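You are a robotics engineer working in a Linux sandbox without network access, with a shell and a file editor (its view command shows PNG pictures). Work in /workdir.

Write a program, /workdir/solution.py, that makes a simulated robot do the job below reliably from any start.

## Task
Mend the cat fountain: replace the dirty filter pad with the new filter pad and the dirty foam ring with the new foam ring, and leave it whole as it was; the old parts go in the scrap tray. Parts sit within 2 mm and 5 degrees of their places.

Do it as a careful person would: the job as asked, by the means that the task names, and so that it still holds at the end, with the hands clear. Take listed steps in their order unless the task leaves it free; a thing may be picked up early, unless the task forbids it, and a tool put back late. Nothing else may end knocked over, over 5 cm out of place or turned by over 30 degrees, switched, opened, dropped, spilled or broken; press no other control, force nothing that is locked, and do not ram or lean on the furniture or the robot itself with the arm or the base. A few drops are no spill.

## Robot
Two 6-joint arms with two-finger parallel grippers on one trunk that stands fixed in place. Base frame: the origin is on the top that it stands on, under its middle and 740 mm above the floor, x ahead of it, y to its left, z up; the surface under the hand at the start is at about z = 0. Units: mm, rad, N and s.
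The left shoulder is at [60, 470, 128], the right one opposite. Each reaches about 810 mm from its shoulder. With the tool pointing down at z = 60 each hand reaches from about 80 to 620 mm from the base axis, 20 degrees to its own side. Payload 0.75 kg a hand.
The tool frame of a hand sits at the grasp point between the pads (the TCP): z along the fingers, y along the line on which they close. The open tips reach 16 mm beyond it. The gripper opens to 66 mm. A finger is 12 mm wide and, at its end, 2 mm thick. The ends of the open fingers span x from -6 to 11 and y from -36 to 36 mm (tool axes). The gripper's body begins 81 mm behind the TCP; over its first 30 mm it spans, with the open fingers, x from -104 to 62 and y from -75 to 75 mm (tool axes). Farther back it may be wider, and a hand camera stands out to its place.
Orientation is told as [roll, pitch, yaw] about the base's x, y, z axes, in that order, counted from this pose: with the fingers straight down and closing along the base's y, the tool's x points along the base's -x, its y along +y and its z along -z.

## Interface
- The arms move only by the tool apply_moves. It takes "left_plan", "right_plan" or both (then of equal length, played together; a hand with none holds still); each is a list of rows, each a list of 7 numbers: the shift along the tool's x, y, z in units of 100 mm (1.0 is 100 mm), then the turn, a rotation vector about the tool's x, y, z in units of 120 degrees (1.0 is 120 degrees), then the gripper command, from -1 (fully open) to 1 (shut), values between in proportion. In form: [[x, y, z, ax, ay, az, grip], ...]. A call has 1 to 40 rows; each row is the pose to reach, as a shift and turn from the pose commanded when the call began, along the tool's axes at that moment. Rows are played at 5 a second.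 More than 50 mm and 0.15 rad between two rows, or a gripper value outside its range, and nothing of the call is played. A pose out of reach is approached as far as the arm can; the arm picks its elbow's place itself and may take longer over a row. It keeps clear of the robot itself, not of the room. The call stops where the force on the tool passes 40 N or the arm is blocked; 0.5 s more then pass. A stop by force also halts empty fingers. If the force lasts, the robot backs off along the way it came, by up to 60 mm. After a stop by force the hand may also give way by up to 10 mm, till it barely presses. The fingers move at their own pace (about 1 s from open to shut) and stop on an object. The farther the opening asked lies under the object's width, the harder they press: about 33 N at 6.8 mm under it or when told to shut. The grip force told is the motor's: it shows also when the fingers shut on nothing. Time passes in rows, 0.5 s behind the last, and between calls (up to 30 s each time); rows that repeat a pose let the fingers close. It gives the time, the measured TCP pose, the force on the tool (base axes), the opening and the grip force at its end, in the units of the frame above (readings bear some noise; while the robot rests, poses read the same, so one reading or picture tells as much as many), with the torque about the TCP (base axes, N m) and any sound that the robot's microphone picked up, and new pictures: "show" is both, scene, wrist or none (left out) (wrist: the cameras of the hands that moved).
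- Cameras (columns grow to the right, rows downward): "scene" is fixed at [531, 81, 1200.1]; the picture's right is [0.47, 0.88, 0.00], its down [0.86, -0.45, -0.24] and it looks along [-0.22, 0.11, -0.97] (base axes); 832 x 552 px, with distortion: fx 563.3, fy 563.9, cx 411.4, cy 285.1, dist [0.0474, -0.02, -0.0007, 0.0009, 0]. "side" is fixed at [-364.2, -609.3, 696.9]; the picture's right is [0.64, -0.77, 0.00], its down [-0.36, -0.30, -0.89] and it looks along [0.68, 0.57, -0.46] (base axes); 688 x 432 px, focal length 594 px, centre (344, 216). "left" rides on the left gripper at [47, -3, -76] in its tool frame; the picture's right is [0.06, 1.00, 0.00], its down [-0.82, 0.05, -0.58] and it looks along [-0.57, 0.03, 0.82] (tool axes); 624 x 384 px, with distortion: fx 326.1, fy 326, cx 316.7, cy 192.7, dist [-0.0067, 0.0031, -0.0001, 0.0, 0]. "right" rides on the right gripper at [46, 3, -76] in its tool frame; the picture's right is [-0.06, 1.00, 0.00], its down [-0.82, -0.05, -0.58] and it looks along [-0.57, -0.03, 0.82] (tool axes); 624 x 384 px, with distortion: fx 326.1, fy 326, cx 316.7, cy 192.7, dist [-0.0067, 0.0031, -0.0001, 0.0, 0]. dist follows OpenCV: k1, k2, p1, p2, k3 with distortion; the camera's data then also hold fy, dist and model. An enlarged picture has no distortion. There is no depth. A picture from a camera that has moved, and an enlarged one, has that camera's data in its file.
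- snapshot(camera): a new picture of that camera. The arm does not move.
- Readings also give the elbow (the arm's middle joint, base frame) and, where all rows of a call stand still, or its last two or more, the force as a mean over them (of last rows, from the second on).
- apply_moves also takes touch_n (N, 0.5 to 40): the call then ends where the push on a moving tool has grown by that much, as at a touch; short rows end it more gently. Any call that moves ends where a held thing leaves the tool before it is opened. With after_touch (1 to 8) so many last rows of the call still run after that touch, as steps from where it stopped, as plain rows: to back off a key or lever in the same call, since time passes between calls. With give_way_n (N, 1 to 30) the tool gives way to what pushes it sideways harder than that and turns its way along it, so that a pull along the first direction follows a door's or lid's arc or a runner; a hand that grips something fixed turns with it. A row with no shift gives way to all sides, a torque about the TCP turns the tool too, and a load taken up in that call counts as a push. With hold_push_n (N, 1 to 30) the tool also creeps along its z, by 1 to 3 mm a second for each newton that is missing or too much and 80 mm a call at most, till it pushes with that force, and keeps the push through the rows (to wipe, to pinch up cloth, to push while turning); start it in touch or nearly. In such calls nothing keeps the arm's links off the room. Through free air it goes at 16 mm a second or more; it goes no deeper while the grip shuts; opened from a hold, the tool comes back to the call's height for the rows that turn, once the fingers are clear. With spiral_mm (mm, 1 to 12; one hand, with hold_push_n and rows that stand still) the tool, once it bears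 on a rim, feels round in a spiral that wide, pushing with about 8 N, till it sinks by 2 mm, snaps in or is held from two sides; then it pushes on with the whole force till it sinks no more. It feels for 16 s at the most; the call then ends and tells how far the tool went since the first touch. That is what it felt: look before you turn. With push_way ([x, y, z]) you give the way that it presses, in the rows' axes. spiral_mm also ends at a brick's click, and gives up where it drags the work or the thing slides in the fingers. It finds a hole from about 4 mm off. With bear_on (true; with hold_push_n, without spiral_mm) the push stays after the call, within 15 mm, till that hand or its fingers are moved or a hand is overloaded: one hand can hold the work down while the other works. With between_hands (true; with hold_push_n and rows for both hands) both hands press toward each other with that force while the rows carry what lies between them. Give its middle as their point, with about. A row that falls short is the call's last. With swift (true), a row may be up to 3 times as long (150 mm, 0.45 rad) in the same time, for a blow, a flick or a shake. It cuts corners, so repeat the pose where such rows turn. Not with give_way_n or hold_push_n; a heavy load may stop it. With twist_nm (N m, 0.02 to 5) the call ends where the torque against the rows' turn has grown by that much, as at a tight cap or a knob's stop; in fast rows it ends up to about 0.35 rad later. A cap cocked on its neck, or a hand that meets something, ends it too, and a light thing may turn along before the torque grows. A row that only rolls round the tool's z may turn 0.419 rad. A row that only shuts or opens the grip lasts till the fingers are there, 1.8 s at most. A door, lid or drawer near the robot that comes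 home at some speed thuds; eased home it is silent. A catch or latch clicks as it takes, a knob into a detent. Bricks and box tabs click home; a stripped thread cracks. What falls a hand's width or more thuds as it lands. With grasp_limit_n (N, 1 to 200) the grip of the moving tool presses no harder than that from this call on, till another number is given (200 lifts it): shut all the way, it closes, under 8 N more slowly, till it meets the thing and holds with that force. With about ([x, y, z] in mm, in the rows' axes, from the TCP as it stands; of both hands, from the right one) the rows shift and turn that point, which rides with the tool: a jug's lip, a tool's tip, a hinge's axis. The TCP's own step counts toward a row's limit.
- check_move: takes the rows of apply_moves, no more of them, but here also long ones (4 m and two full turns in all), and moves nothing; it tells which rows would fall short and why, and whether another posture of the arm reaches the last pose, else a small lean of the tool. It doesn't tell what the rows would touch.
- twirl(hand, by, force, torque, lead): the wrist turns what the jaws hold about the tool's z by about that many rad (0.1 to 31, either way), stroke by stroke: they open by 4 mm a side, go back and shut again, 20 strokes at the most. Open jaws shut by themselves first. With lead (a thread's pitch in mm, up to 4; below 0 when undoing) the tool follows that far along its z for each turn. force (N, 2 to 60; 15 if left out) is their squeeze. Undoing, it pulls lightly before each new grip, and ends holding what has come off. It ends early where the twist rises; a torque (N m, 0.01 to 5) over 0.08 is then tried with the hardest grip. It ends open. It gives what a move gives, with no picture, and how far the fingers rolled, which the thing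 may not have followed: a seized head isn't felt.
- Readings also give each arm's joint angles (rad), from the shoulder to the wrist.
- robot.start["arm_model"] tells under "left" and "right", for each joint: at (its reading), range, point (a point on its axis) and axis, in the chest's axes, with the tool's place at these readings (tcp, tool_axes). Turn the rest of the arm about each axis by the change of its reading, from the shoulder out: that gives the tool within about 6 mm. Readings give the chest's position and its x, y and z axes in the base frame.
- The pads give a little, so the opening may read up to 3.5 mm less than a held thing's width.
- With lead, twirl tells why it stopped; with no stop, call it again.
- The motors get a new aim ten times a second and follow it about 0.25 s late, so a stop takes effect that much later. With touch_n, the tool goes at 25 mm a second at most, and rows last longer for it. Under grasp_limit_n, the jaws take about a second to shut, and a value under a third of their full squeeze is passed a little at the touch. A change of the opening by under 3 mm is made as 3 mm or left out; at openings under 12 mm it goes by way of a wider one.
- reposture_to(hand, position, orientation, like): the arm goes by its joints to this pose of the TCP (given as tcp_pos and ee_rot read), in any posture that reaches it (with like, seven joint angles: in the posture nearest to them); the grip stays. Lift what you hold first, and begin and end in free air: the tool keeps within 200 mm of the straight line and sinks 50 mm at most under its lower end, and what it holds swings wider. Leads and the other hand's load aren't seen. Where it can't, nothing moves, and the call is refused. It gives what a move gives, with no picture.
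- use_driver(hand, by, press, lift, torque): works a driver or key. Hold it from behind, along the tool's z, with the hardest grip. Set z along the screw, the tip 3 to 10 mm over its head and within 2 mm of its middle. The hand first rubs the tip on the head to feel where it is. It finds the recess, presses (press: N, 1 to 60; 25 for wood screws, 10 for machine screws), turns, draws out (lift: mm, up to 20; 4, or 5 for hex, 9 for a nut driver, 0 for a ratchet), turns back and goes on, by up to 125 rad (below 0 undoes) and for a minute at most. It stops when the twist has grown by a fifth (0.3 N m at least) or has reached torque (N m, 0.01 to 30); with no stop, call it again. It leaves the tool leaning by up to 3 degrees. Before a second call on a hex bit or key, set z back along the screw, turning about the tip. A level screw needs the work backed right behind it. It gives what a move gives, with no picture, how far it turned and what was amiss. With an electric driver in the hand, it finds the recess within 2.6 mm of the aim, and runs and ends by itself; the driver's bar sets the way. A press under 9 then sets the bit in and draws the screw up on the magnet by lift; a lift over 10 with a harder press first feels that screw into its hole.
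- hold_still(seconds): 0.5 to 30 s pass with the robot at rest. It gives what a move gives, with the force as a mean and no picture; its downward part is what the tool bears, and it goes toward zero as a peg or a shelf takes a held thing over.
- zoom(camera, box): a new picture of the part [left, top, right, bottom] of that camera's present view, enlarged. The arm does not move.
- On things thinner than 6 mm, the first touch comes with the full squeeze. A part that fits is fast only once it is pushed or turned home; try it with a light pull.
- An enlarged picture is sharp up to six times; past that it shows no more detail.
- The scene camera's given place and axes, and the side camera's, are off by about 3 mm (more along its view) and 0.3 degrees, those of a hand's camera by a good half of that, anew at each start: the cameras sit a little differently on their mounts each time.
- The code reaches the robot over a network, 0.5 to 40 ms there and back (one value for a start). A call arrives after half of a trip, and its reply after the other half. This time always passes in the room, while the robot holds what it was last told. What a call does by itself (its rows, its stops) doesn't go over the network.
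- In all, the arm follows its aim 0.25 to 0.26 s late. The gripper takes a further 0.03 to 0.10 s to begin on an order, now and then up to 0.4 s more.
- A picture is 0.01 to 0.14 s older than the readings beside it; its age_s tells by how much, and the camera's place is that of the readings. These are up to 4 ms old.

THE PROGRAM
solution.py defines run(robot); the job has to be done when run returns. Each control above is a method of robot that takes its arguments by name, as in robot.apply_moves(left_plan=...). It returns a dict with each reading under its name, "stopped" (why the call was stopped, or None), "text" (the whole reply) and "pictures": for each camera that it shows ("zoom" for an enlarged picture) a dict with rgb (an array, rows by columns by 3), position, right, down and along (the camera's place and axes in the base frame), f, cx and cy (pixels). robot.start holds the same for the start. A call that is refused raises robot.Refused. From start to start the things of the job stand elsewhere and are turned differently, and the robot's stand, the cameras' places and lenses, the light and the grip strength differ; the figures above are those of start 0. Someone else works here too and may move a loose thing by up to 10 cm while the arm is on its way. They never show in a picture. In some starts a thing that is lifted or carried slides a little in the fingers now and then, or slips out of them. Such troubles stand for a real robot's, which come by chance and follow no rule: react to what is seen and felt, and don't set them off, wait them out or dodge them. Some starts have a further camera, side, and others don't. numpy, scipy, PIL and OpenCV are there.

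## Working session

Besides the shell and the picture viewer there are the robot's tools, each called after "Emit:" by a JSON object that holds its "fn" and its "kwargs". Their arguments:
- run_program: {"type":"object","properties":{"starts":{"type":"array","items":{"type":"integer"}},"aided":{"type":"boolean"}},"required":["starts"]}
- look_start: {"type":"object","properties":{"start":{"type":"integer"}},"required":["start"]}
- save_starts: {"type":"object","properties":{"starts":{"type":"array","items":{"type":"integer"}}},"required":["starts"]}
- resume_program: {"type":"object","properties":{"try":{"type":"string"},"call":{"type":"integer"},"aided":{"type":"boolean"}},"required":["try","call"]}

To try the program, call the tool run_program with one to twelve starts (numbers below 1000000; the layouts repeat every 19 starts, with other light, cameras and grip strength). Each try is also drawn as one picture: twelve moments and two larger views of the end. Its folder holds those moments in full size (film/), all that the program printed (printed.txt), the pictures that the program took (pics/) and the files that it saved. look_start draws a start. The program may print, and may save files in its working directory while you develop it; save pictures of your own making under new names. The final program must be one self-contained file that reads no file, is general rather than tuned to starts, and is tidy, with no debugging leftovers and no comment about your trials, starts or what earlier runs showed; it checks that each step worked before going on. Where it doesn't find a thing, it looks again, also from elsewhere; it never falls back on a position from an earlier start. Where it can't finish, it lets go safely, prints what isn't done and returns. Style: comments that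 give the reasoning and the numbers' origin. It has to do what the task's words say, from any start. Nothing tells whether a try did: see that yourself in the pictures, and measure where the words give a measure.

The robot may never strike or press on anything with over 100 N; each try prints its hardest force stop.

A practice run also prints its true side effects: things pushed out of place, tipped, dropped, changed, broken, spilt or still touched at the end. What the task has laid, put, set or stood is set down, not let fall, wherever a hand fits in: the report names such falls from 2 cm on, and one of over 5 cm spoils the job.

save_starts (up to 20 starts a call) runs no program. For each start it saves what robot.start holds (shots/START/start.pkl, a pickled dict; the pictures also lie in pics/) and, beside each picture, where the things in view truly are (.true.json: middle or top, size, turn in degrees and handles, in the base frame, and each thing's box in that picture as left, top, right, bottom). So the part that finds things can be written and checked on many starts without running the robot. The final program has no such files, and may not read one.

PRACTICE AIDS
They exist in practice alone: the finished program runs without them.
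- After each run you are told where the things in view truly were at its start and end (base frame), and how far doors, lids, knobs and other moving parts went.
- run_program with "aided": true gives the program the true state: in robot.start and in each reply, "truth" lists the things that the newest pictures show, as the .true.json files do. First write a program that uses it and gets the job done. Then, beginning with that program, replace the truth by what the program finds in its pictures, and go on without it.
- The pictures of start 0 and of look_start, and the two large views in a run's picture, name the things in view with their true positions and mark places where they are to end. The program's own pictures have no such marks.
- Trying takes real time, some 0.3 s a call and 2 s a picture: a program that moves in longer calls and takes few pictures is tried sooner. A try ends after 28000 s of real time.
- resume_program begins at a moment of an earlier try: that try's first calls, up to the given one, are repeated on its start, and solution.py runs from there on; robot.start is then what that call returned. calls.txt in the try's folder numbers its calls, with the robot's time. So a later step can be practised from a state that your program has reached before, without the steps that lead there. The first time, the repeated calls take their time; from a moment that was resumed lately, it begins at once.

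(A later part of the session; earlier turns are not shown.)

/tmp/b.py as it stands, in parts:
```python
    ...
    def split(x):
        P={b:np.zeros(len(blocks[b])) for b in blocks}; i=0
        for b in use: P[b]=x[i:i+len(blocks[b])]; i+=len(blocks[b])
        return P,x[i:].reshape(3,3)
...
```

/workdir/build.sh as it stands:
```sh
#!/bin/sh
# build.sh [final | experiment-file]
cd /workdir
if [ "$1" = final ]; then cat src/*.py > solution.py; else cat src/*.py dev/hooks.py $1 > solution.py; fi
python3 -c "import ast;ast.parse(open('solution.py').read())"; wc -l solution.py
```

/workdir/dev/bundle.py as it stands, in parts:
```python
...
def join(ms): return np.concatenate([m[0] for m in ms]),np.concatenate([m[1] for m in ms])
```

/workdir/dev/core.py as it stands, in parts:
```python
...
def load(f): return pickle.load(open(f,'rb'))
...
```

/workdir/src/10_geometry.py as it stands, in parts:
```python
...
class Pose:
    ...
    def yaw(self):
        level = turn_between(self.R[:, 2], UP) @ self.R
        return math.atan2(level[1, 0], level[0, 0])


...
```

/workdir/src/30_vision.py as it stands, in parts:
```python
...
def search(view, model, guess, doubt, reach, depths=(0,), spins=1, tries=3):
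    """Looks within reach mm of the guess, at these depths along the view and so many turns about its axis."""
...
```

```bash
cd /workdir && cat > dev/spin.py <<'EOF'
import re,sys,glob,numpy as np
for pat in sys.argv[1:]:
  for d in sorted(glob.glob(f'/workdir/runs/{pat}*')):
    L=open(d+'/log.txt').read().splitlines()
    out=[];hand=None;last=None;holding=False;w=None
    for i,l in enumerate(L):
        m=re.search(r'along <H\[[^\]]+\] lean[0-9.]+ yaw(-?\d+)>',l)
        if m: hand=float(m.group(1))
        m=re.search(r'set_fingers \(0, 15.0\) -> ([0-9.]+)',l)
        if m: w=float(m.group(1))
        m=re.search(r'true\[[^\]]+\] foot[-0-9.]+ tilt\d+ yaw(-?[0-9.]+)',l)
        if m: y=float(m.group(1))
        if 'lift left steel dome' in l:
            before=y;h0=hand
            for k in L[i:i+14]:
                m=re.search(r'= grip.* yaw(-?[0-9.]+)$',k)
                if m:
                    a=float(m.group(1)); out.append(f'rel {(before-h0+180)%360-180:6.0f} -> {(a-h0+180)%360-180:6.0f} ({a-before:+.0f}) w{w}'); break
    print(d.split('/')[-1].ljust(16),' | '.join(out))
EOF
python3 dev/spin.py 042 043 050
```

```text
042_start1050    rel    -75 ->    -69 (+6) w27.0 | rel    -69 ->    -67 (+2) w26.0
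042_start1051    rel    -53 ->    -53 (+0) w27.4 | rel    -53 ->    -53 (+0) w27.4
042_start1052    rel    -42 ->    -42 (+0) w27.7 | rel    -40 ->    -40 (+0) w27.5
042_start1053    rel     -8 ->     -9 (-1) w27.6 | rel     -8 ->     -9 (-1) w27.6
042_start1054    rel    -37 ->    -36 (+1) w27.4 | rel    -36 ->    -36 (+0) w27.4
042_start1055    rel    -48 ->    -48 (+0) w27.7 | rel    -48 ->    -48 (+0) w27.7
042_start1056    rel    -14 ->    -14 (+0) w26.9 | rel    -15 ->    -15 (+0) w26.9
042_start1057    rel    -10 ->    -10 (+0) w27.3 | rel    -10 ->    -10 (+0) w27.3
042_start1058    rel    -18 ->    -22 (-4) w26.2 | rel    -22 ->    -22 (+0) w25.8
042_start1059    rel    -19 ->    -20 (-1) w26.1 | rel    -21 ->    -21 (+0) w25.7
042_start1060    rel    -64 ->    -68 (-4) w26.2 | rel    -68 ->    -67 (+1) w25.8
042_start1061    rel    -60 ->    -60 (+0) w26.9 | rel    -67 ->    -67 (+0) w25.7
043_start103458  rel    -74 ->    -74 (+0) w26.9 | rel    -74 ->    -74 (+0) w26.5
043_start20011   rel   -102 ->   -102 (+0) w27.2 | rel   -113 ->   -113 (+0) w25.8
043_start214009  rel     -8 ->     -8 (+0) w27.4 | rel     -2 ->     -2 (+0) w27.7
043_start31337   rel    -52 ->    -52 (+0) w27.5 | rel    -51 ->    -52 (-1) w27.5
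043_start325670  rel    -48 ->    -48 (+0) w27.8 | rel    -48 ->    -48 (+0) w27.8
043_start436131  rel    -75 ->    -75 (+0) w26.9 | rel    -74 ->    -74 (+0) w26.9
043_start47002   rel    -63 ->    -66 (-3) w26.3 | rel    -67 ->    -67 (+0) w25.5
043_start58123   rel    -52 ->    -52 (+0) w27.4 | rel    -52 ->    -52 (+0) w27.4
043_start69944   rel    -75 ->    -67 (+8) w26.9 | rel    -67 ->    -67 (+0) w25.7
043_start70555   rel     -8 ->     -9 (-1) w27.6 | rel     -9 ->     -9 (+0) w27.4
043_start81206   rel    -52 ->    -52 (+0) w27.6 | rel    -51 ->    -51 (+0) w27.5
043_start92777   rel    -51 ->    -52 (-1) w27.5 | rel    -51 ->    -51 (+0) w27.5
050_start325670  rel    -49 ->    -48 (+1) w27.8 | rel    -49 ->    -49 (+0) w27.5
050_start5003    rel    -50 ->    -50 (+0) w27.5 | rel    -51 ->    -51 (+0) w27.5
050_start5010    rel    -16 ->    -22 (-6) w26.5 | rel    -22 ->    -22 (+0) w25.8
050_start5021    rel    -75 ->    -75 (+0) w26.7 | rel    -75 ->    -68 (+7) w26.7
050_start5023    rel    -42 ->    -42 (+0) w27.6 | rel    -40 ->    -40 (+0) w27.6
050_start5034    rel    -41 ->    -41 (+0) w27.7 | rel    -40 ->    -40 (+0) w27.7
050_start5048    rel    -17 ->    -23 (-6) w26.4 | rel    -23 ->    -23 (+0) w25.7
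050_start5055    rel    -13 ->    -22 (-9) w27.0 | rel    -22 ->    -22 (+0) w25.7
050_start5070    rel    -59 ->    -59 (+0) w26.9 | rel    -60 ->    -60 (+0) w26.9
050_start5085    rel     -9 ->     -8 (+1) w27.4 | rel     -9 ->     -9 (+0) w27.4 | rel    -10 ->    -10 (+0) w27.4
050_start5089    rel    -61 ->    -68 (-7) w26.6 | rel    -68 ->    -68 (+0) w25.7
050_start5091    rel    -40 ->    -40 (+0) w27.6 | rel    -40 ->    -40 (+0) w27.6
```

```bash
cd /workdir && ls start0/pics shots/5085 shots/5085/pics 2>/dev/null | head -30; python3 -c "
import json,glob
for f in glob.glob('shots/5085/pics/*scene*.true.json'):
    d=json.load(open(f))
    for t in (d if isinstance(d,list) else d.get('things',d)): print(t)
"; sed -e 's/steel dome/pump cage/' dev/spin.py > /tmp/spin2.py; python3 /tmp/spin2.py 042 043 050
```

```text
shots/5085:
pics
start.pkl

shots/5085/pics:
000_left.json
000_left.png
000_left.true.json
000_right.json
000_right.png
000_right.true.json
000_scene.json
000_scene.png
000_scene.true.json
000_side.json
000_side.png
000_side.true.json

start0/pics:
000_left.json
000_left.png
000_right.json
000_right.png
000_scene.json
000_scene.png
000_side.json
000_side.png
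{'name': 'cat fountain bowl', 'centre': [111.0, 142.0, 69.0], 'size': [170.0, 170.0, 138.0], 'yaw': -90.0, 'tilt': 0, 'foot_top_z': [0.0, 138.0], 'box': [340, 360, 379, 409]}
{'name': 'foam ring', 'centre': [296.0, 122.0, 13.0], 'size': [51.0, 51.0, 26.0], 'yaw': 169.0, 'tilt': 0, 'foot_top_z': [0.0, 26.0], 'box': [354, 304, 373, 323]}
{'name': 'filter pad', 'centre': [225.0, 388.0, 11.0], 'size': [138.0, 138.0, 21.0], 'yaw': -109.0, 'tilt': 0, 'foot_top_z': [0.0, 21.0], 'box': [246, 310, 295, 357]}
{'name': 'steel dome', 'centre': [111.0, 142.0, 98.0], 'size': [170.0, 170.0, 48.0], 'yaw': -90.0, 'tilt': 0, 'foot_top_z': [74.0, 122.0], 'box': [314, 342, 379, 408]}
{'name': 'flower spout', 'centre': [111.0, 142.0, 139.0], 'size': [54.0, 54.0, 33.0], 'yaw': -90.0, 'tilt': 0, 'foot_top_z': [122.0, 155.0], 'box': [331, 360, 352, 383]}
{'name': 'scrap tray', 'top': [340.0, -120.0, 4.0], 'size': [244.0, 164.0], 'yaw': -90.0}
{'name': 'leaflet', 'centre': [486.0, 259.0, 133.0], 'size': [420.0, 193.0, 265.0], 'yaw': -91.0, 'tilt': 0, 'foot_top_z': [0.0, 265.0], 'box': [226, 187, 396, 286]}
042_start1050    rel    -75 ->    -75 (+0) w22.4 | rel    -74 ->    -74 (+0) w22.2
042_start1051    rel    -53 ->    -53 (+0) w23.1 | rel    -54 ->    -54 (+0) w23.1
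042_start1052    rel    -42 ->    -42 (+0) w23.1 | rel    -45 ->    -45 (+0) w23.3
042_start1053    rel     -8 ->     -9 (-1) w23.0 | rel    -18 ->    -19 (-1) w21.8
042_start1054    rel    -37 ->    -36 (+1) w23.0 | rel    -36 ->    -36 (+0) w23.0
042_start1055    rel    -50 ->    -50 (+0) w23.2 | rel    -50 ->    -51 (-1) w23.0
042_start1056    rel    -14 ->    -14 (+0) w22.4 | rel    -25 ->    -24 (+1) w21.7
042_start1057    rel    -10 ->     -9 (+1) w22.8 | rel     -4 ->     -4 (+0) w23.1
042_start1058    rel    -18 ->    -20 (-2) w21.8 | rel    -21 ->    -21 (+0) w21.8
042_start1059    rel    -19 ->    -20 (-1) w21.8 | rel    -20 ->    -21 (-1) w21.8
042_start1060    rel    -64 ->    -65 (-1) w21.8 | rel    -66 ->    -66 (+0) w21.8
042_start1061    rel    -60 ->    -60 (+0) w22.4 | rel    -63 ->    -63 (+0) w22.1
043_start103458  rel    -74 ->    -74 (+0) w22.1 | rel    -73 ->    -72 (+1) w21.8
043_start20011   rel   -102 ->   -102 (+0) w22.8 | rel   -108 ->   -109 (-1) w22.0
043_start214009  rel     -8 ->    -12 (-4) w23.0 | rel    -18 ->    -18 (+0) w21.8
043_start31337   rel    -52 ->    -52 (+0) w23.0 | rel    -53 ->    -53 (+0) w23.0
043_start325670  rel    -48 ->    -48 (+0) w23.2 | rel    -48 ->    -48 (+0) w23.2
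043_start436131  rel    -75 ->    -74 (+1) w22.2 | rel    -74 ->    -74 (+0) w22.2
043_start47002   rel    -63 ->    -64 (-1) w21.8 | rel    -65 ->    -65 (+0) w21.8
043_start58123   rel    -52 ->    -52 (+0) w22.8 | rel    -10 ->    -10 (+0) w22.8
043_start69944   rel    -75 ->    -75 (+0) w22.2 | rel    -74 ->    -73 (+1) w22.2 | rel    -70 ->    -69 (+1) w21.8
043_start70555   rel     -8 ->    -11 (-3) w23.0 | rel    -13 ->    -13 (+0) w22.6
043_start81206   rel    -51 ->    -52 (-1) w23.0 | rel    -54 ->    -55 (-1) w22.9
043_start92777   rel    -51 ->    -51 (+0) w23.0 | rel    -52 ->    -52 (+0) w23.0
050_start325670  rel    -48 ->    -49 (-1) w23.2 | rel    -60 ->    -60 (+0) w22.4
050_start5003    rel    -50 ->    -50 (+0) w23.2 | rel    -52 ->    -52 (+0) w23.2
050_start5010    rel    -16 ->    -20 (-4) w22.0 | rel    -21 ->    -21 (+0) w21.5
050_start5021    rel    -75 ->    -75 (+0) w22.4 | rel    -84 ->    -84 (+0) w23.2
050_start5023    rel    -42 ->    -42 (+0) w23.2 | rel    -38 ->    -38 (+0) w23.2
050_start5034    rel    -41 ->    -41 (+0) w23.2 | rel    -41 ->    -40 (+1) w23.2
050_start5048    rel    -17 ->    -17 (+0) w22.1 | rel    -21 ->    -21 (+0) w21.6
050_start5055    rel    -13 ->    -13 (+0) w22.6 | rel    -13 ->    -14 (-1) w22.6
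050_start5070    rel    -59 ->    -60 (-1) w22.6 | rel    -64 ->    -69 (-5) w21.6
050_start5085    rel     -9 ->     -8 (+1) w22.9 | rel    -10 ->    -10 (+0) w22.9
050_start5089    rel    -59 ->    -59 (+0) w22.5 | rel    -60 ->    -61 (-1) w22.3
050_start5091    rel    -40 ->    -40 (+0) w23.1 | rel    -41 ->    -41 (+0) w23.1
```

```bash
cd /workdir && ./build.sh final && python3 - <<'EOF'
import ast,re,collections
src=open('solution.py').read()
t=ast.parse(src)
defs=[]
for n in ast.walk(t):
    if isinstance(n,(ast.FunctionDef,ast.ClassDef)): defs.append(n.name)
for n in t.body:
    if isinstance(n,ast.Assign):
        for x in n.targets:
            for y in ast.walk(x):
                if isinstance(y,ast.Name): defs.append(y.id)
attrs={n.attr for n in ast.walk(t) if isinstance(n,ast.Attribute) and isinstance(n.ctx,ast.Store)}
loads=collections.Counter([n.attr for n in ast.walk(t) if isinstance(n,ast.Attribute) and isinstance(n.ctx,ast.Load)]+[n.id for n in ast.walk(t) if isinstance(n,ast.Name) and isinstance(n.ctx,ast.Load)])
print('unused:',[d for d in set(defs)|attrs if not loads[d] and not d.startswith('__')])
for f in ast.walk(t):
    if isinstance(f,ast.FunctionDef):
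        used={n.id for n in ast.walk(f) if isinstance(n,ast.Name) and isinstance(n.ctx,ast.Load)}
        st={n.id for n in ast.walk(f) if isinstance(n,ast.Name) and isinstance(n.ctx,ast.Store)}|{a.arg for a in f.args.args}
        u=st-used-{'_','self'}
        if u: print(f.name,u)
print([l for l in src.splitlines() if re.search(r'truth|open\(|pickle|imwrite|trial|earlier run|debug|print\(',l)])
print(max(map(len,src.splitlines())))
EOF
md5sum solution.py; cp solution.py /tmp/final_ctx9.py; rm -rf /tmp/src_ctx9; cp -r src /tmp/src_ctx9
```

```text
1975 solution.py
unused: ['run']
looks_right {'pose', 'view'}
['        print(f"Cannot finish: {reason}.")', '    print("Not done: " + "; ".join(undone) + "." if undone else "The fountain is mended.")']
120
0055fbc6b4879fd90195b9c7f5709dd3  solution.py
```

Emit:
{"fn": "run_program", "kwargs": {"starts": [600001,600002,600003,600004,600005,600006,600007,600008,600009,600010,600011,600012]}}

```text
start 600001: the program ran to its end; ended at 975 s after 745 calls; force stops 0; side effects: none; picture: runs/051_start600001/film.png
truly, at the start (base frame, mm): cat fountain bowl middle [204.0, 158.0, 69.0], turned -117.0 degrees; foam ring middle [455.0, 346.0, 13.0], turned -88.0 degrees; filter pad middle [358.0, 530.0, 11.0], turned -107.0 degrees; steel dome middle [204.0, 158.0, 98.0], turned -117.0 degrees; flower spout middle [204.0, 158.0, 139.0], turned -117.0 degrees; scrap tray top [440.0, -120.0, 4.0], turned -90.0 degrees
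truly, at the end (base frame, mm): cat fountain bowl middle [204.0, 158.0, 69.0], turned -117.0 degrees; foam ring middle [204.0, 158.0, 30.0], turned -141.0 degrees; filter pad middle [204.0, 158.0, 78.0], turned -177.0 degrees; steel dome middle [204.0, 159.0, 98.0], turned -120.0 degrees; flower spout middle [204.0, 159.0, 139.0], turned -116.0 degrees; dirty filter pad middle [439.0, -160.0, 15.0], turned -167.0 degrees; dirty foam ring middle [440.0, -52.0, 17.0], turned -102.0 degrees; scrap tray top [440.0, -120.0, 4.0], turned -90.0 degrees
The fountain is mended.

start 600002: the program ran to its end; ended at 1006 s after 743 calls; force stops 0; side effects: none; picture: runs/051_start600002/film.png
truly, at the start (base frame, mm): cat fountain bowl middle [246.0, 139.0, 69.0], turned -74.0 degrees; foam ring middle [229.0, 302.0, 13.0], turned -84.0 degrees; filter pad middle [264.0, 505.0, 11.0], turned 73.0 degrees; steel dome middle [246.0, 139.0, 98.0], turned -74.0 degrees; flower spout middle [246.0, 139.0, 139.0], turned -74.0 degrees; scrap tray top [440.0, -120.0, 4.0], turned -90.0 degrees; leaflet middle [576.0, 281.0, 133.0], turned -96.0 degrees
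truly, at the end (base frame, mm): cat fountain bowl middle [246.0, 139.0, 69.0], turned -74.0 degrees; foam ring middle [247.0, 139.0, 30.0], turned -103.0 degrees; filter pad middle [247.0, 139.0, 78.0], turned -14.0 degrees; steel dome middle [247.0, 140.0, 98.0], turned -74.0 degrees; flower spout middle [246.0, 140.0, 139.0], turned -73.0 degrees; dirty filter pad middle [442.0, -160.0, 15.0], turned -128.0 degrees; dirty foam ring middle [441.0, -53.0, 17.0], turned -68.0 degrees; scrap tray top [440.0, -120.0, 4.0], turned -90.0 degrees
The fountain is mended.

start 600003: the program ran to its end; ended at 475 s after 384 calls; force stops 0; side effects: none; picture: runs/051_start600003/film.png
truly, at the start (base frame, mm): cat fountain bowl middle [187.0, 117.0, 69.0], turned -122.0 degrees; foam ring middle [359.0, 326.0, 13.0], turned -87.0 degrees; filter pad middle [286.0, 514.0, 11.0], turned -10.0 degrees; steel dome middle [187.0, 117.0, 98.0], turned -122.0 degrees; flower spout middle [187.0, 117.0, 139.0], turned -122.0 degrees; scrap tray top [440.0, -120.0, 4.0], turned -90.0 degrees; leaflet middle [589.0, 256.0, 133.0], turned -92.0 degrees
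truly, at the end (base frame, mm): cat fountain bowl middle [187.0, 117.0, 69.0], turned -122.0 degrees; foam ring middle [359.0, 326.0, 13.0], turned -87.0 degrees; filter holder middle [187.0, 117.0, 81.0], turned -122.0 degrees; filter pad middle [286.0, 514.0, 11.0], turned -10.0 degrees; steel dome middle [468.0, 605.0, 24.0], turned -31.0 degrees; flower spout middle [341.0, 124.0, 17.0], turned -51.0 degrees; dirty filter pad middle [433.0, -392.0, 11.0], turned 158.0 degrees; scrap tray top [440.0, -120.0, 4.0], turned -90.0 degrees
Cannot finish: something is in the way of the dirty filter pad.
Not done: the dirty filter pad is not in the scrap tray; the dirty foam ring is not in the scrap tray; the new foam ring is not in the fountain; the new filter pad is not in the fountain; the steel dome is not in the fountain; the flower spout is not in the fountain.

start 600004: the program ran to its end; ended at 1110 s after 849 calls; force stops 0; side effects: none; picture: runs/051_start600004/film.png
truly, at the start (base frame, mm): cat fountain bowl middle [329.0, 155.0, 69.0], turned -123.0 degrees; foam ring middle [228.0, 360.0, 13.0], turned -32.0 degrees; filter pad middle [340.0, 510.0, 11.0], turned 77.0 degrees; steel dome middle [329.0, 155.0, 98.0], turned -123.0 degrees; flower spout middle [329.0, 155.0, 139.0], turned -123.0 degrees; scrap tray top [440.0, -120.0, 4.0], turned -90.0 degrees; leaflet middle [604.0, 230.0, 133.0], turned -90.0 degrees
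truly, at the end (base frame, mm): cat fountain bowl middle [329.0, 155.0, 69.0], turned -123.0 degrees; foam ring middle [329.0, 156.0, 30.0], turned 13.0 degrees; filter pad middle [329.0, 156.0, 78.0], turned -3.0 degrees; steel dome middle [329.0, 155.0, 98.0], turned -122.0 degrees; flower spout middle [329.0, 156.0, 139.0], turned -123.0 degrees; dirty filter pad middle [441.0, -161.0, 15.0], turned 172.0 degrees; dirty foam ring middle [444.0, -51.0, 17.0], turned -128.0 degrees; scrap tray top [440.0, -120.0, 4.0], turned -90.0 degrees
The fountain is mended.

start 600005: the program ran to its end; ended at 982 s after 725 calls; force stops 0; side effects: none; picture: runs/051_start600005/film.png
truly, at the start (base frame, mm): cat fountain bowl middle [168.0, 213.0, 69.0], turned -168.0 degrees; foam ring middle [321.0, 214.0, 13.0], turned 96.0 degrees; filter pad middle [283.0, 446.0, 11.0], turned -91.0 degrees; steel dome middle [168.0, 213.0, 98.0], turned -168.0 degrees; flower spout middle [168.0, 213.0, 139.0], turned -168.0 degrees; scrap tray top [390.0, -120.0, 4.0], turned -90.0 degrees; leaflet middle [554.0, 230.0, 133.0], turned -90.0 degrees
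truly, at the end (base frame, mm): cat fountain bowl middle [168.0, 213.0, 69.0], turned -168.0 degrees; foam ring middle [168.0, 213.0, 30.0], turned 161.0 degrees; filter pad middle [168.0, 214.0, 78.0], turned -168.0 degrees; steel dome middle [168.0, 214.0, 98.0], turned -168.0 degrees; flower spout middle [168.0, 213.0, 139.0], turned -168.0 degrees; dirty filter pad middle [390.0, -160.0, 15.0], turned 146.0 degrees; dirty foam ring middle [387.0, -55.0, 17.0], turned -160.0 degrees; scrap tray top [390.0, -120.0, 4.0], turned -90.0 degrees
The fountain is mended.

start 600006: the program ran to its end; ended at 1136 s after 838 calls; force stops 0; side effects: none; picture: runs/051_start600006/film.png
truly, at the start (base frame, mm): cat fountain bowl middle [249.0, 202.0, 69.0], turned -130.0 degrees; foam ring middle [427.0, 264.0, 13.0], turned -77.0 degrees; filter pad middle [362.0, 538.0, 11.0], turned -56.0 degrees; steel dome middle [249.0, 202.0, 98.0], turned -130.0 degrees; flower spout middle [249.0, 202.0, 139.0], turned -130.0 degrees; scrap tray top [440.0, -120.0, 4.0], turned -90.0 degrees; leaflet middle [597.0, 242.0, 133.0], turned -92.0 degrees
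truly, at the end (base frame, mm): cat fountain bowl middle [249.0, 202.0, 69.0], turned -130.0 degrees; foam ring middle [249.0, 202.0, 30.0], turned -65.0 degrees; filter pad middle [250.0, 202.0, 78.0], turned -130.0 degrees; steel dome middle [249.0, 202.0, 98.0], turned -122.0 degrees; flower spout middle [250.0, 201.0, 139.0], turned -70.0 degrees; dirty filter pad middle [440.0, -160.0, 15.0], turned 170.0 degrees; dirty foam ring middle [442.0, -51.0, 17.0], turned -129.0 degrees; scrap tray top [440.0, -120.0, 4.0], turned -90.0 degrees
The fountain is mended.

start 600007: the program ran to its end; ended at 990 s after 737 calls; force stops 0; side effects: none; picture: runs/051_start600007/film.png
truly, at the start (base frame, mm): cat fountain bowl middle [228.0, 254.0, 69.0], turned -104.0 degrees; foam ring middle [393.0, 370.0, 13.0], turned 172.0 degrees; filter pad middle [403.0, 569.0, 11.0], turned 24.0 degrees; steel dome middle [228.0, 254.0, 98.0], turned -104.0 degrees; flower spout middle [228.0, 254.0, 139.0], turned -104.0 degrees; scrap tray top [440.0, -120.0, 4.0], turned -90.0 degrees
truly, at the end (base frame, mm): cat fountain bowl middle [228.0, 254.0, 69.0], turned -104.0 degrees; foam ring middle [228.0, 254.0, 30.0], turned 155.0 degrees; filter pad middle [228.0, 254.0, 78.0], turned -44.0 degrees; steel dome middle [228.0, 254.0, 98.0], turned -110.0 degrees; flower spout middle [228.0, 254.0, 139.0], turned -103.0 degrees; dirty filter pad middle [439.0, -163.0, 15.0], turned -168.0 degrees; dirty foam ring middle [440.0, -53.0, 17.0], turned -102.0 degrees; scrap tray top [440.0, -120.0, 4.0], turned -90.0 degrees
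The fountain is mended.

start 600008: the program ran to its end; ended at 985 s after 741 calls; force stops 0; side effects: none; picture: runs/051_start600008/film.png
truly, at the start (base frame, mm): cat fountain bowl middle [319.0, 123.0, 69.0], turned -95.0 degrees; foam ring middle [400.0, 486.0, 13.0], turned 118.0 degrees; filter pad middle [224.0, 337.0, 11.0], turned -122.0 degrees; steel dome middle [319.0, 123.0, 98.0], turned -95.0 degrees; flower spout middle [319.0, 123.0, 139.0], turned -95.0 degrees; scrap tray top [440.0, -120.0, 4.0], turned -90.0 degrees; leaflet middle [582.0, 256.0, 133.0], turned -95.0 degrees
truly, at the end (base frame, mm): cat fountain bowl middle [319.0, 123.0, 69.0], turned -95.0 degrees; foam ring middle [319.0, 123.0, 30.0], turned 62.0 degrees; filter pad middle [319.0, 123.0, 78.0], turned -155.0 degrees; steel dome middle [319.0, 123.0, 98.0], turned -95.0 degrees; flower spout middle [319.0, 123.0, 139.0], turned -94.0 degrees; dirty filter pad middle [441.0, -160.0, 15.0], turned -157.0 degrees; dirty foam ring middle [437.0, -54.0, 17.0], turned -96.0 degrees; scrap tray top [440.0, -120.0, 4.0], turned -90.0 degrees
The fountain is mended.

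start 600009: the program ran to its end; ended at 1065 s after 794 calls; force stops 0; side effects: none; picture: runs/051_start600009/film.png
truly, at the start (base frame, mm): cat fountain bowl middle [197.0, 166.0, 69.0], turned -74.0 degrees; foam ring middle [367.0, 202.0, 13.0], turned -47.0 degrees; filter pad middle [362.0, 439.0, 11.0], turned -50.0 degrees; steel dome middle [197.0, 166.0, 98.0], turned -74.0 degrees; flower spout middle [197.0, 166.0, 139.0], turned -74.0 degrees; scrap tray top [440.0, -120.0, 4.0], turned -90.0 degrees; leaflet middle [581.0, 261.0, 133.0], turned -89.0 degrees
truly, at the end (base frame, mm): cat fountain bowl middle [197.0, 166.0, 69.0], turned -74.0 degrees; foam ring middle [196.0, 167.0, 30.0], turned 6.0 degrees; filter pad middle [196.0, 166.0, 78.0], turned -135.0 degrees; steel dome middle [197.0, 166.0, 98.0], turned -75.0 degrees; flower spout middle [197.0, 167.0, 139.0], turned -74.0 degrees; dirty filter pad middle [440.0, -160.0, 15.0], turned -123.0 degrees; dirty foam ring middle [439.0, -51.0, 17.0], turned -66.0 degrees; scrap tray top [440.0, -120.0, 4.0], turned -90.0 degrees
The fountain is mended.

start 600010: the program ran to its end; ended at 1003 s after 755 calls; force stops 0; side effects: none; picture: runs/051_start600010/film.png
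truly, at the start (base frame, mm): cat fountain bowl middle [363.0, 114.0, 69.0], turned -86.0 degrees; foam ring middle [202.0, 250.0, 13.0], turned -95.0 degrees; filter pad middle [241.0, 419.0, 11.0], turned 15.0 degrees; steel dome middle [363.0, 114.0, 98.0], turned -86.0 degrees; flower spout middle [363.0, 114.0, 139.0], turned -86.0 degrees; scrap tray top [440.0, -120.0, 4.0], turned -90.0 degrees; scrap tray middle [440.0, -120.0, 15.0], turned -90.0 degrees; leaflet middle [586.0, 248.0, 133.0], turned -87.0 degrees
truly, at the end (base frame, mm): cat fountain bowl middle [363.0, 114.0, 69.0], turned -86.0 degrees; foam ring middle [363.0, 113.0, 30.0], turned -94.0 degrees; filter pad middle [363.0, 114.0, 78.0], turned -25.0 degrees; steel dome middle [363.0, 113.0, 98.0], turned -85.0 degrees; flower spout middle [363.0, 114.0, 139.0], turned -85.0 degrees; dirty filter pad middle [435.0, -152.0, 15.0], turned -149.0 degrees; dirty foam ring middle [460.0, -58.0, 17.0], turned -89.0 degrees; scrap tray top [440.0, -120.0, 4.0], turned -90.0 degrees
The fountain is mended.

start 600011: the program ran to its end; ended at 998 s after 749 calls; force stops 0; side effects: none; picture: runs/051_start600011/film.png
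truly, at the start (base frame, mm): cat fountain bowl middle [183.0, 144.0, 69.0], turned -117.0 degrees; foam ring middle [345.0, 196.0, 13.0], turned 13.0 degrees; filter pad middle [379.0, 436.0, 11.0], turned 136.0 degrees; steel dome middle [183.0, 144.0, 98.0], turned -117.0 degrees; flower spout middle [183.0, 144.0, 139.0], turned -117.0 degrees; scrap tray top [440.0, -120.0, 4.0], turned -90.0 degrees; leaflet middle [604.0, 230.0, 133.0], turned -90.0 degrees
truly, at the end (base frame, mm): cat fountain bowl middle [184.0, 142.0, 69.0], turned -117.0 degrees; foam ring middle [184.0, 142.0, 30.0], turned 40.0 degrees; filter pad middle [184.0, 142.0, 78.0], turned 63.0 degrees; steel dome middle [183.0, 142.0, 98.0], turned -117.0 degrees; flower spout middle [184.0, 142.0, 139.0], turned -116.0 degrees; dirty filter pad middle [440.0, -164.0, 15.0], turned -163.0 degrees; dirty foam ring middle [441.0, -49.0, 17.0], turned -100.0 degrees; scrap tray top [440.0, -120.0, 4.0], turned -90.0 degrees
The fountain is mended.

start 600012: the program ran to its end; ended at 991 s after 761 calls; force stops 1, the hardest at 40 N; side effects: none; picture: runs/051_start600012/film.png
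truly, at the start (base frame, mm): cat fountain bowl middle [251.0, 158.0, 69.0], turned -73.0 degrees; foam ring middle [412.0, 284.0, 13.0], turned -31.0 degrees; filter pad middle [293.0, 468.0, 11.0], turned 32.0 degrees; steel dome middle [251.0, 158.0, 98.0], turned -73.0 degrees; flower spout middle [251.0, 158.0, 139.0], turned -73.0 degrees; scrap tray top [440.0, -120.0, 4.0], turned -90.0 degrees; leaflet middle [590.0, 307.0, 133.0], turned -86.0 degrees
truly, at the end (base frame, mm): cat fountain bowl middle [251.0, 158.0, 69.0], turned -73.0 degrees; foam ring middle [251.0, 158.0, 30.0], turned -61.0 degrees; filter pad middle [251.0, 158.0, 78.0], turned -13.0 degrees; steel dome middle [251.0, 157.0, 98.0], turned -81.0 degrees; flower spout middle [251.0, 158.0, 139.0], turned -72.0 degrees; dirty filter pad middle [440.0, -161.0, 15.0], turned -130.0 degrees; dirty foam ring middle [441.0, -51.0, 17.0], turned -68.0 degrees; scrap tray top [440.0, -120.0, 4.0], turned -90.0 degrees
The fountain is mended.
```

```bash
cd /workdir && md5sum solution.py && ls runs/051_start600003 runs/051_start600003/film && ls runs/051_start600003/pics | wc -l && sed -n '150,260p' runs/051_start600003/calls.txt | cut -c1-160
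```

```text
0055fbc6b4879fd90195b9c7f5709dd3  solution.py
runs/051_start600003:
calls.txt
film
film.png
pics
printed.txt
solution.py

runs/051_start600003/film:
00_0s.png
01_17s.png
02_53s.png
03_80s.png
04_119s.png
05_141s.png
06_198s.png
07_240s.png
08_320s.png
09_375s.png
10_440s.png
11_475s.png
180
150 209.1 s apply_moves
151 210.4 s apply_moves
152 211.9 s apply_moves
153 213.7 s apply_moves
154 215.0 s apply_moves
155 215.9 s apply_moves
156 216.0 s snapshot
157 217.3 s apply_moves
158 218.3 s apply_moves
159 219.2 s apply_moves
160 220.1 s apply_moves
161 221.5 s apply_moves
162 222.8 s apply_moves
163 223.9 s apply_moves
164 225.2 s apply_moves
165 226.8 s apply_moves
166 228.1 s apply_moves
167 229.2 s apply_moves
168 231.4 s apply_moves
169 234.9 s apply_moves
170 234.9 s snapshot
171 235.9 s reposture_to
172 235.9 s check_move
173 239.8 s apply_moves
174 239.8 s snapshot
175 239.9 s snapshot
176 241.3 s apply_moves
177 242.4 s apply_moves
178 243.8 s apply_moves
179 244.9 s apply_moves
180 246.1 s apply_moves
181 247.8 s apply_moves
182 249.5 s apply_moves
183 251.1 s apply_moves
184 252.2 s apply_moves
185 254.3 s apply_moves
186 256.7 s apply_moves
187 256.7 s snapshot
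188 257.6 s reposture_to
189 257.6 s check_move
190 266.1 s apply_moves
191 268.1 s apply_moves
192 268.8 s reposture_to
193 268.9 s check_move
194 274.6 s apply_moves
195 274.6 s snapshot
196 275.7 s reposture_to
197 275.7 s check_move
198 279.4 s apply_moves
199 279.5 s snapshot
200 280.5 s reposture_to
201 280.5 s check_move
202 285.2 s apply_moves
203 285.3 s snapshot
204 286.2 s reposture_to
205 286.2 s check_move
206 290.3 s apply_moves
207 290.4 s snapshot
208 291.2 s reposture_to
209 291.3 s check_move
210 295.2 s apply_moves
211 295.2 s snapshot
212 296.3 s apply_moves
213 297.1 s reposture_to
214 297.1 s check_move
215 299.6 s apply_moves
216 299.7 s snapshot
217 300.9 s apply_moves
218 302.3 s apply_moves
219 303.6 s apply_moves
220 304.7 s apply_moves
221 306.1 s apply_moves
222 307.6 s apply_moves
223 308.9 s apply_moves
224 310.1 s apply_moves
225 312.6 s apply_moves
226 314.5 s apply_moves
227 314.5 s snapshot
228 315.4 s reposture_to
229 315.5 s check_move
230 320.2 s apply_moves
231 320.2 s snapshot
232 320.3 s snapshot
233 322.0 s apply_moves
234 323.3 s apply_moves
235 324.2 s apply_moves
236 325.6 s apply_moves
237 327.1 s apply_moves
238 328.9 s apply_moves
239 328.9 s snapshot
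240 331.6 s apply_moves
241 331.6 s snapshot
242 332.5 s reposture_to
243 332.6 s check_move
244 334.7 s apply_moves
245 334.7 s snapshot
246 334.8 s snapshot
247 336.3 s apply_moves
248 337.4 s apply_moves
249 338.5 s apply_moves
250 339.9 s apply_moves
251 341.4 s apply_moves
252 343.1 s apply_moves
253 343.2 s snapshot
254 345.7 s apply_moves
255 345.7 s snapshot
256 346.6 s reposture_to
257 346.7 s check_move
258 348.4 s apply_moves
259 348.4 s snapshot
260 348.5 s snapshot
```

View /workdir/runs/051_start600003/film.png

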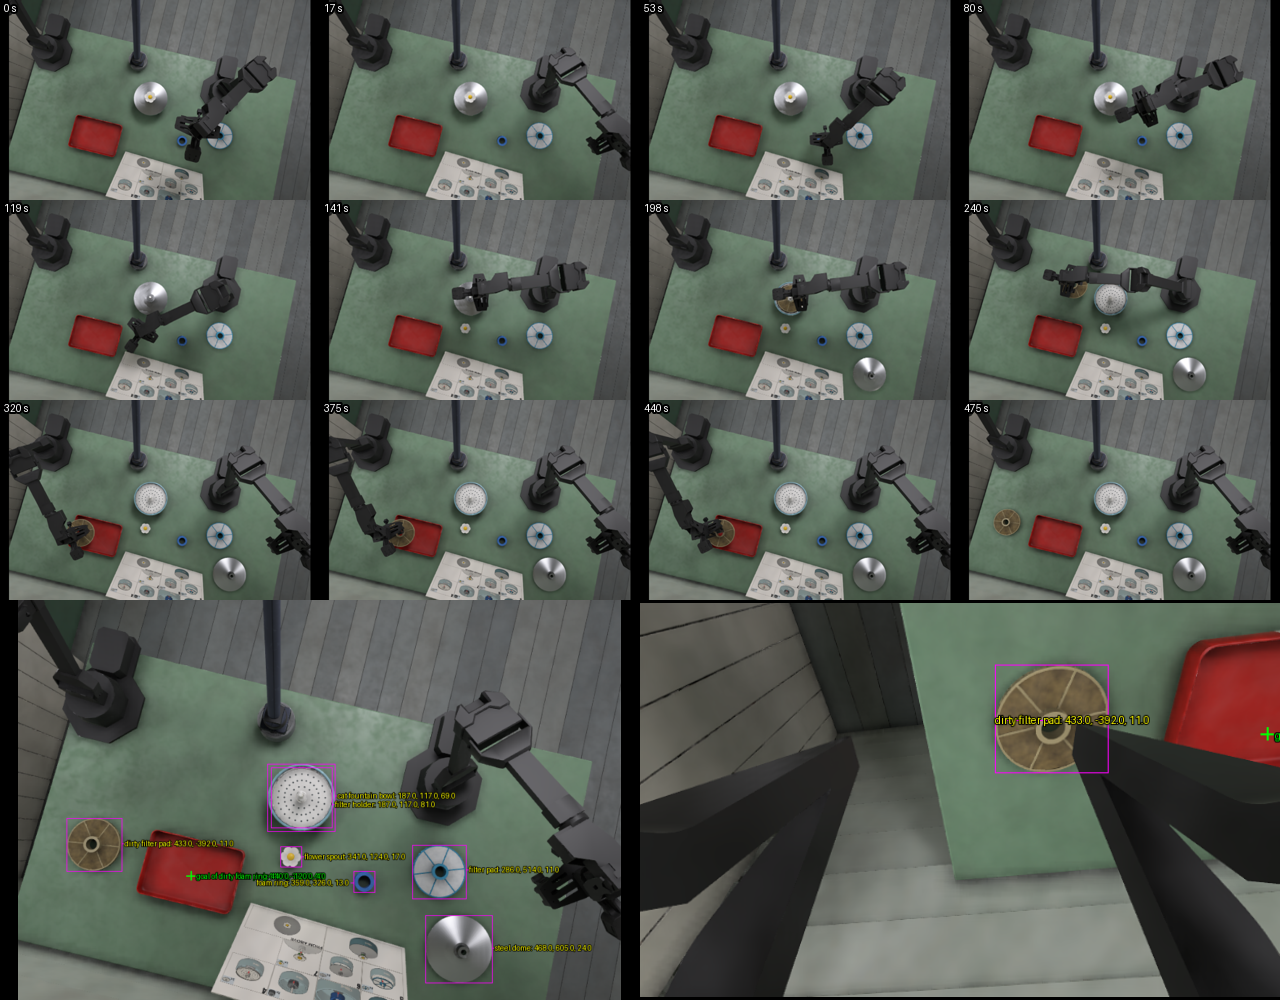

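```bash
cd /workdir && ./build.sh
```

```text
2126 solution.py
```

Emit:
{"fn": "run_program", "kwargs": {"starts": [600003,600012,600006], "aided": true}}

```text
start 600003: the program ran to its end; ended at 1084 s after 783 calls; force stops 0; side effects: none; picture: runs/052_start600003/film.png
truly, at the start (base frame, mm): cat fountain bowl middle [187.0, 117.0, 69.0], turned -122.0 degrees; foam ring middle [359.0, 326.0, 13.0], turned -87.0 degrees; filter pad middle [286.0, 514.0, 11.0], turned -10.0 degrees; steel dome middle [187.0, 117.0, 98.0], turned -122.0 degrees; flower spout middle [187.0, 117.0, 139.0], turned -122.0 degrees; scrap tray top [440.0, -120.0, 4.0], turned -90.0 degrees; leaflet middle [589.0, 256.0, 133.0], turned -92.0 degrees
truly, at the end (base frame, mm): cat fountain bowl middle [187.0, 117.0, 69.0], turned -122.0 degrees; foam ring middle [186.0, 117.0, 30.0], turned -133.0 degrees; filter pad middle [187.0, 117.0, 78.0], turned -122.0 degrees; steel dome middle [187.0, 116.0, 98.0], turned -127.0 degrees; flower spout middle [187.0, 116.0, 139.0], turned -121.0 degrees; dirty filter pad middle [440.0, -163.0, 15.0], turned -165.0 degrees; dirty foam ring middle [437.0, -45.0, 17.0], turned -105.0 degrees; scrap tray top [440.0, -120.0, 4.0], turned -90.0 degrees
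The fountain is mended.
calls 783 time 1083 cpu 52

start 600012: the program ran to its end; ended at 982 s after 743 calls; force stops 0; side effects: none; picture: runs/052_start600012/film.png
truly, at the start (base frame, mm): cat fountain bowl middle [251.0, 158.0, 69.0], turned -73.0 degrees; foam ring middle [412.0, 284.0, 13.0], turned -31.0 degrees; filter pad middle [293.0, 468.0, 11.0], turned 32.0 degrees; steel dome middle [251.0, 158.0, 98.0], turned -73.0 degrees; flower spout middle [251.0, 158.0, 139.0], turned -73.0 degrees; scrap tray top [440.0, -120.0, 4.0], turned -90.0 degrees; leaflet middle [590.0, 307.0, 133.0], turned -86.0 degrees
truly, at the end (base frame, mm): cat fountain bowl middle [251.0, 157.0, 69.0], turned -73.0 degrees; foam ring middle [251.0, 157.0, 30.0], turned -62.0 degrees; filter pad middle [251.0, 157.0, 78.0], turned -13.0 degrees; steel dome middle [251.0, 158.0, 98.0], turned -74.0 degrees; flower spout middle [251.0, 158.0, 139.0], turned -73.0 degrees; dirty filter pad middle [440.0, -160.0, 15.0], turned -131.0 degrees; dirty foam ring middle [441.0, -51.0, 17.0], turned -69.0 degrees; scrap tray top [440.0, -120.0, 4.0], turned -90.0 degrees
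The fountain is mended.
calls 743 time 982 cpu 40

start 600006: the program ran to its end; ended at 1002 s after 756 calls; force stops 0; side effects: none; picture: runs/052_start600006/film.png
truly, at the start (base frame, mm): cat fountain bowl middle [249.0, 202.0, 69.0], turned -130.0 degrees; foam ring middle [427.0, 264.0, 13.0], turned -77.0 degrees; filter pad middle [362.0, 538.0, 11.0], turned -56.0 degrees; steel dome middle [249.0, 202.0, 98.0], turned -130.0 degrees; flower spout middle [249.0, 202.0, 139.0], turned -130.0 degrees; scrap tray top [440.0, -120.0, 4.0], turned -90.0 degrees; leaflet middle [597.0, 242.0, 133.0], turned -92.0 degrees
truly, at the end (base frame, mm): cat fountain bowl middle [249.0, 202.0, 69.0], turned -130.0 degrees; foam ring middle [249.0, 201.0, 30.0], turned -66.0 degrees; filter pad middle [250.0, 201.0, 78.0], turned -130.0 degrees; steel dome middle [250.0, 201.0, 98.0], turned -123.0 degrees; flower spout middle [250.0, 202.0, 139.0], turned -130.0 degrees; dirty filter pad middle [439.0, -161.0, 15.0], turned 170.0 degrees; dirty foam ring middle [441.0, -50.0, 17.0], turned -129.0 degrees; scrap tray top [440.0, -120.0, 4.0], turned -90.0 degrees
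The fountain is mended.
calls 756 time 1001 cpu 47
```

```bash
cd /workdir && ls runs/051_start600003/pics | grep png | tr '\n' ' '; echo; cat runs/051_start600003/pics/$(ls runs/051_start600003/pics | grep json | sed -n 50p); echo; cat dev/pic dev/mont.py dev/core.py; dev/lg 052_start600003 0 900 | grep -n -E "tray" | head -30
```

```text
000_left.png 000_right.png 000_scene.png 000_side.png 001_left.png 006_right.png 007_scene.png 008_zoom.png 009_zoom.png 011_zoom.png 012_zoom.png 018_left.png 023_left.png 028_left.png 032_left.png 037_left.png 042_left.png 047_left.png 052_left.png 057_left.png 061_left.png 066_left.png 071_left.png 080_left.png 085_left.png 099_left.png 104_scene.png 105_left.png 119_left.png 124_left.png 129_left.png 143_left.png 148_scene.png 149_left.png 162_left.png 167_left.png 172_left.png 184_left.png 200_left.png 204_scene.png 205_left.png 218_left.png 227_right.png 231_right.png 236_right.png 240_right.png 244_right.png 249_right.png 261_right.png 266_scene.png 267_right.png 274_right.png 276_right.png 280_scene.png 281_right.png 288_right.png 290_right.png 294_scene.png 295_right.png 302_right.png 304_right.png 308_scene.png 309_right.png 316_right.png 318_right.png 322_scene.png 323_right.png 330_right.png 332_right.png 336_scene.png 337_right.png 344_right.png 346_right.png 350_scene.png 351_right.png 358_right.png 360_right.png 364_scene.png 365_right.png 372_right.png 374_right.png 378_scene.png 379_right.png 386_right.png 388_right.png 392_scene.png 393_right.png 403_scene.png 404_right.png 416_right.png 
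{"position": [290.3, 184.9, 1219.9], "right": [-0.2316, 0.9728, 0.0], "down": [0.9689, 0.2307, -0.0895], "along": [-0.0871, -0.0207, -0.996], "f": 626.1, "cx": 411.4, "cy": 285.1, "fy": 626.8, "dist": [0.0474, -0.02, -0.0007, 0.0009, 0], "model": "radial", "age_s": 0.046}
#!/usr/bin/env python3
# pic run call [call...] : the pictures of these snapshot calls (nearest at or after) as /tmp/m.png
import sys,glob,subprocess
run=glob.glob(f'/workdir/runs/{sys.argv[1]}*')[0]
calls=[int(l.split()[0]) for l in open(run+'/calls.txt') if l.split()[-1] in('snapshot','zoom')]
files=[f for f in sorted(glob.glob(run+'/pics/*.png'),key=lambda f:int(f.split('/')[-1].split('_')[0])) if not f.split('/')[-1].startswith('000')]
calls=calls[len(calls)-len(files):]
sel=[files[next(i for i,c in enumerate(calls) if c>=int(a))] for a in sys.argv[2:]]
subprocess.run(['python3','/workdir/dev/mont.py','/tmp/m.png',str(min(3,len(sel))),'620',*sel])
import sys
from PIL import Image
# mont.py out cols width files...
out,cols,w=sys.argv[1],int(sys.argv[2]),int(sys.argv[3]); fs=sys.argv[4:]
ims=[Image.open(f).convert('RGB') for f in fs]; ims=[i.resize((w,int(i.height*w/i.width)),Image.LANCZOS) for i in ims]
h=max(i.height for i in ims); W=Image.new('RGB',(w*cols,h*((len(ims)+cols-1)//cols)))
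for k,i in enumerate(ims): W.paste(i,(w*(k%cols),h*(k//cols)))
W.save(out)
import pickle,glob,json,sys,time
from PIL import Image
for f in sorted(glob.glob('/workdir/src/*.py')): exec(compile(open(f).read(),f,'exec'))
np.set_printoptions(precision=2,suppress=True,linewidth=170)
def load(f): return pickle.load(open(f,'rb'))
def overlay(view,model,pose,k=1,img=None,crop=False):
    v=cv2.resize(view.rgb,None,fx=k,fy=k,interpolation=cv2.INTER_CUBIC) if img is None else img
    p,t=model.visible_edges(view,pose)
    if len(p)==0: return v
    px,n=pixels_and_normals(view,pose,p,t); o,s=edge_candidates(view,px,n,3)
    good=((s>0)&(abs(o)<0.9)).any(1)
    for q,g in zip(px,good): cv2.circle(v,tuple(int(round(x)) for x in (q+0.5)*k-0.5),0 if k<2 else 1,(0,255,0) if g else (255,0,0),-1)
    if crop:
        a=np.maximum(px.min(0)*k-20,0).astype(int); b=(px.max(0)*k+20).astype(int); v=v[a[1]:b[1],a[0]:b[0]]
    return v
def sheet(ims,out,cols=3,w=600,h=None):
    h=h or int(w*0.62); W=Image.new('RGB',(w*cols,h*((len(ims)+cols-1)//cols)))
    for k,i in enumerate(ims):
        i=Image.fromarray(i); s=min(w/i.width,h/i.height); W.paste(i.resize((max(1,int(i.width*s)),max(1,int(i.height*s))),Image.LANCZOS),(w*(k%cols),h*(k//cols)))
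    W.save(out)
def truths(s): return {t['name']:t for f in glob.glob(f'/workdir/shots/{s}/pics/*.true.json') for t in json.load(open(f))['things']}
def searches(run):
    out=[]
    with open(f'/workdir/runs/{run}/searches.pkl','rb') as f:
        while True:
            try: out.append(pickle.load(f))
            except EOFError: return out
def revive(run,r):
    rgb=cv2.imread(f"/workdir/runs/{run}/v/{r['tag']}.png")[...,::-1]
    p,R=r['cam']; v=View(dict(rgb=rgb,position=p,right=R[:,0],down=R[:,1],along=R[:,2],f=r['focal'][0],fy=r['focal'][1],cx=r['centre'][0]+.5,cy=r['centre'][1]+.5,dist=r['dist']))
    v.hidden=cv2.imdecode(r['hidden'],0); v.joints=r['joints']
    m=Model([(Shape(**s),Pose(*p)) for s,p in r['bodies']],[(Shape(**s),Pose(*p)) for s,p in r['others']])
    return v,m
def show(run,tags,out='/tmp/m.png',cols=3,w=620,k=2,crop=False,which=-1):
    S=searches(run); ims=[]
    for t in tags:
        r=[r for r in S if r['tag']==t][which]; v,m=revive(run,r); ims.append(overlay(v,m,Pose(*r['pose']),k,crop=crop))
    sheet(ims,out,cols,w)
class _U(pickle.Unpickler):
    def persistent_load(self,k): return None if k=='robot' else globals()[k]
def checkpoint(run,n): return _U(open(f'/workdir/runs/{run}/ck/{n}.pkl','rb')).load()[0]
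def mapimg(job,margin=0,k=3):
    h=job.world.heights(margin); t=job.table
    img=cv2.applyColorMap(np.clip(h,0,255).astype(np.uint8),cv2.COLORMAP_JET)[...,::-1].copy()
    img[(h==0)&t.bare]=(40,90,40); img[(h==0)&~t.bare]=(90,90,90)
    return cv2.resize(img,None,fx=k,fy=k,interpolation=cv2.INTER_NEAREST)
def mappx(job,p,k=3):
    i=(np.asarray(p)[:2]-job.table.CORNER)/5+0.5; return (int(i[1]*k),int(i[0]*k))
def stream(path):
    out=[]
    with open(path,'rb') as f:
        while True:
            try: out.append(pickle.load(f))
            except EOFError: return out
def joints(run,a=0,b=9999):
    for r in stream(f'/workdir/runs/{run}/joints.pkl'):
        if a<=r['call']<=b:
            f=lambda x:' '.join(f'{v/DEG:5.2f}' for v in x)
            print(r['call'],'go',' '.join(f'{v/DEG:6.1f}' for v in r['want']-r['q0']),'| aim-q',f(r['aim']-r['q']),'| err',f(r['q']-r['want']))
def picture_at(run,call):
    run=glob.glob(f'/workdir/runs/{run}*')[0]
    calls=[int(l.split()[0]) for l in open(run+'/calls.txt') if l.split()[-1] in('snapshot','zoom')]
    files=[f for f in sorted(glob.glob(run+'/pics/*.png'),key=lambda f:int(f.split('/')[-1].split('_')[0])) if not f.split('/')[-1].startswith('000')]
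    calls=calls[len(calls)-len(files):]
    return files[next(i for i,c in enumerate(calls) if c>=call)]
13:7 discover v006 scrap tray
323:197 locate right scrap tray
326:201 sight right scrap tray 20 v045
1337:774 check_tray dirty filter pad
1346:780 check_tray dirty foam ring
```

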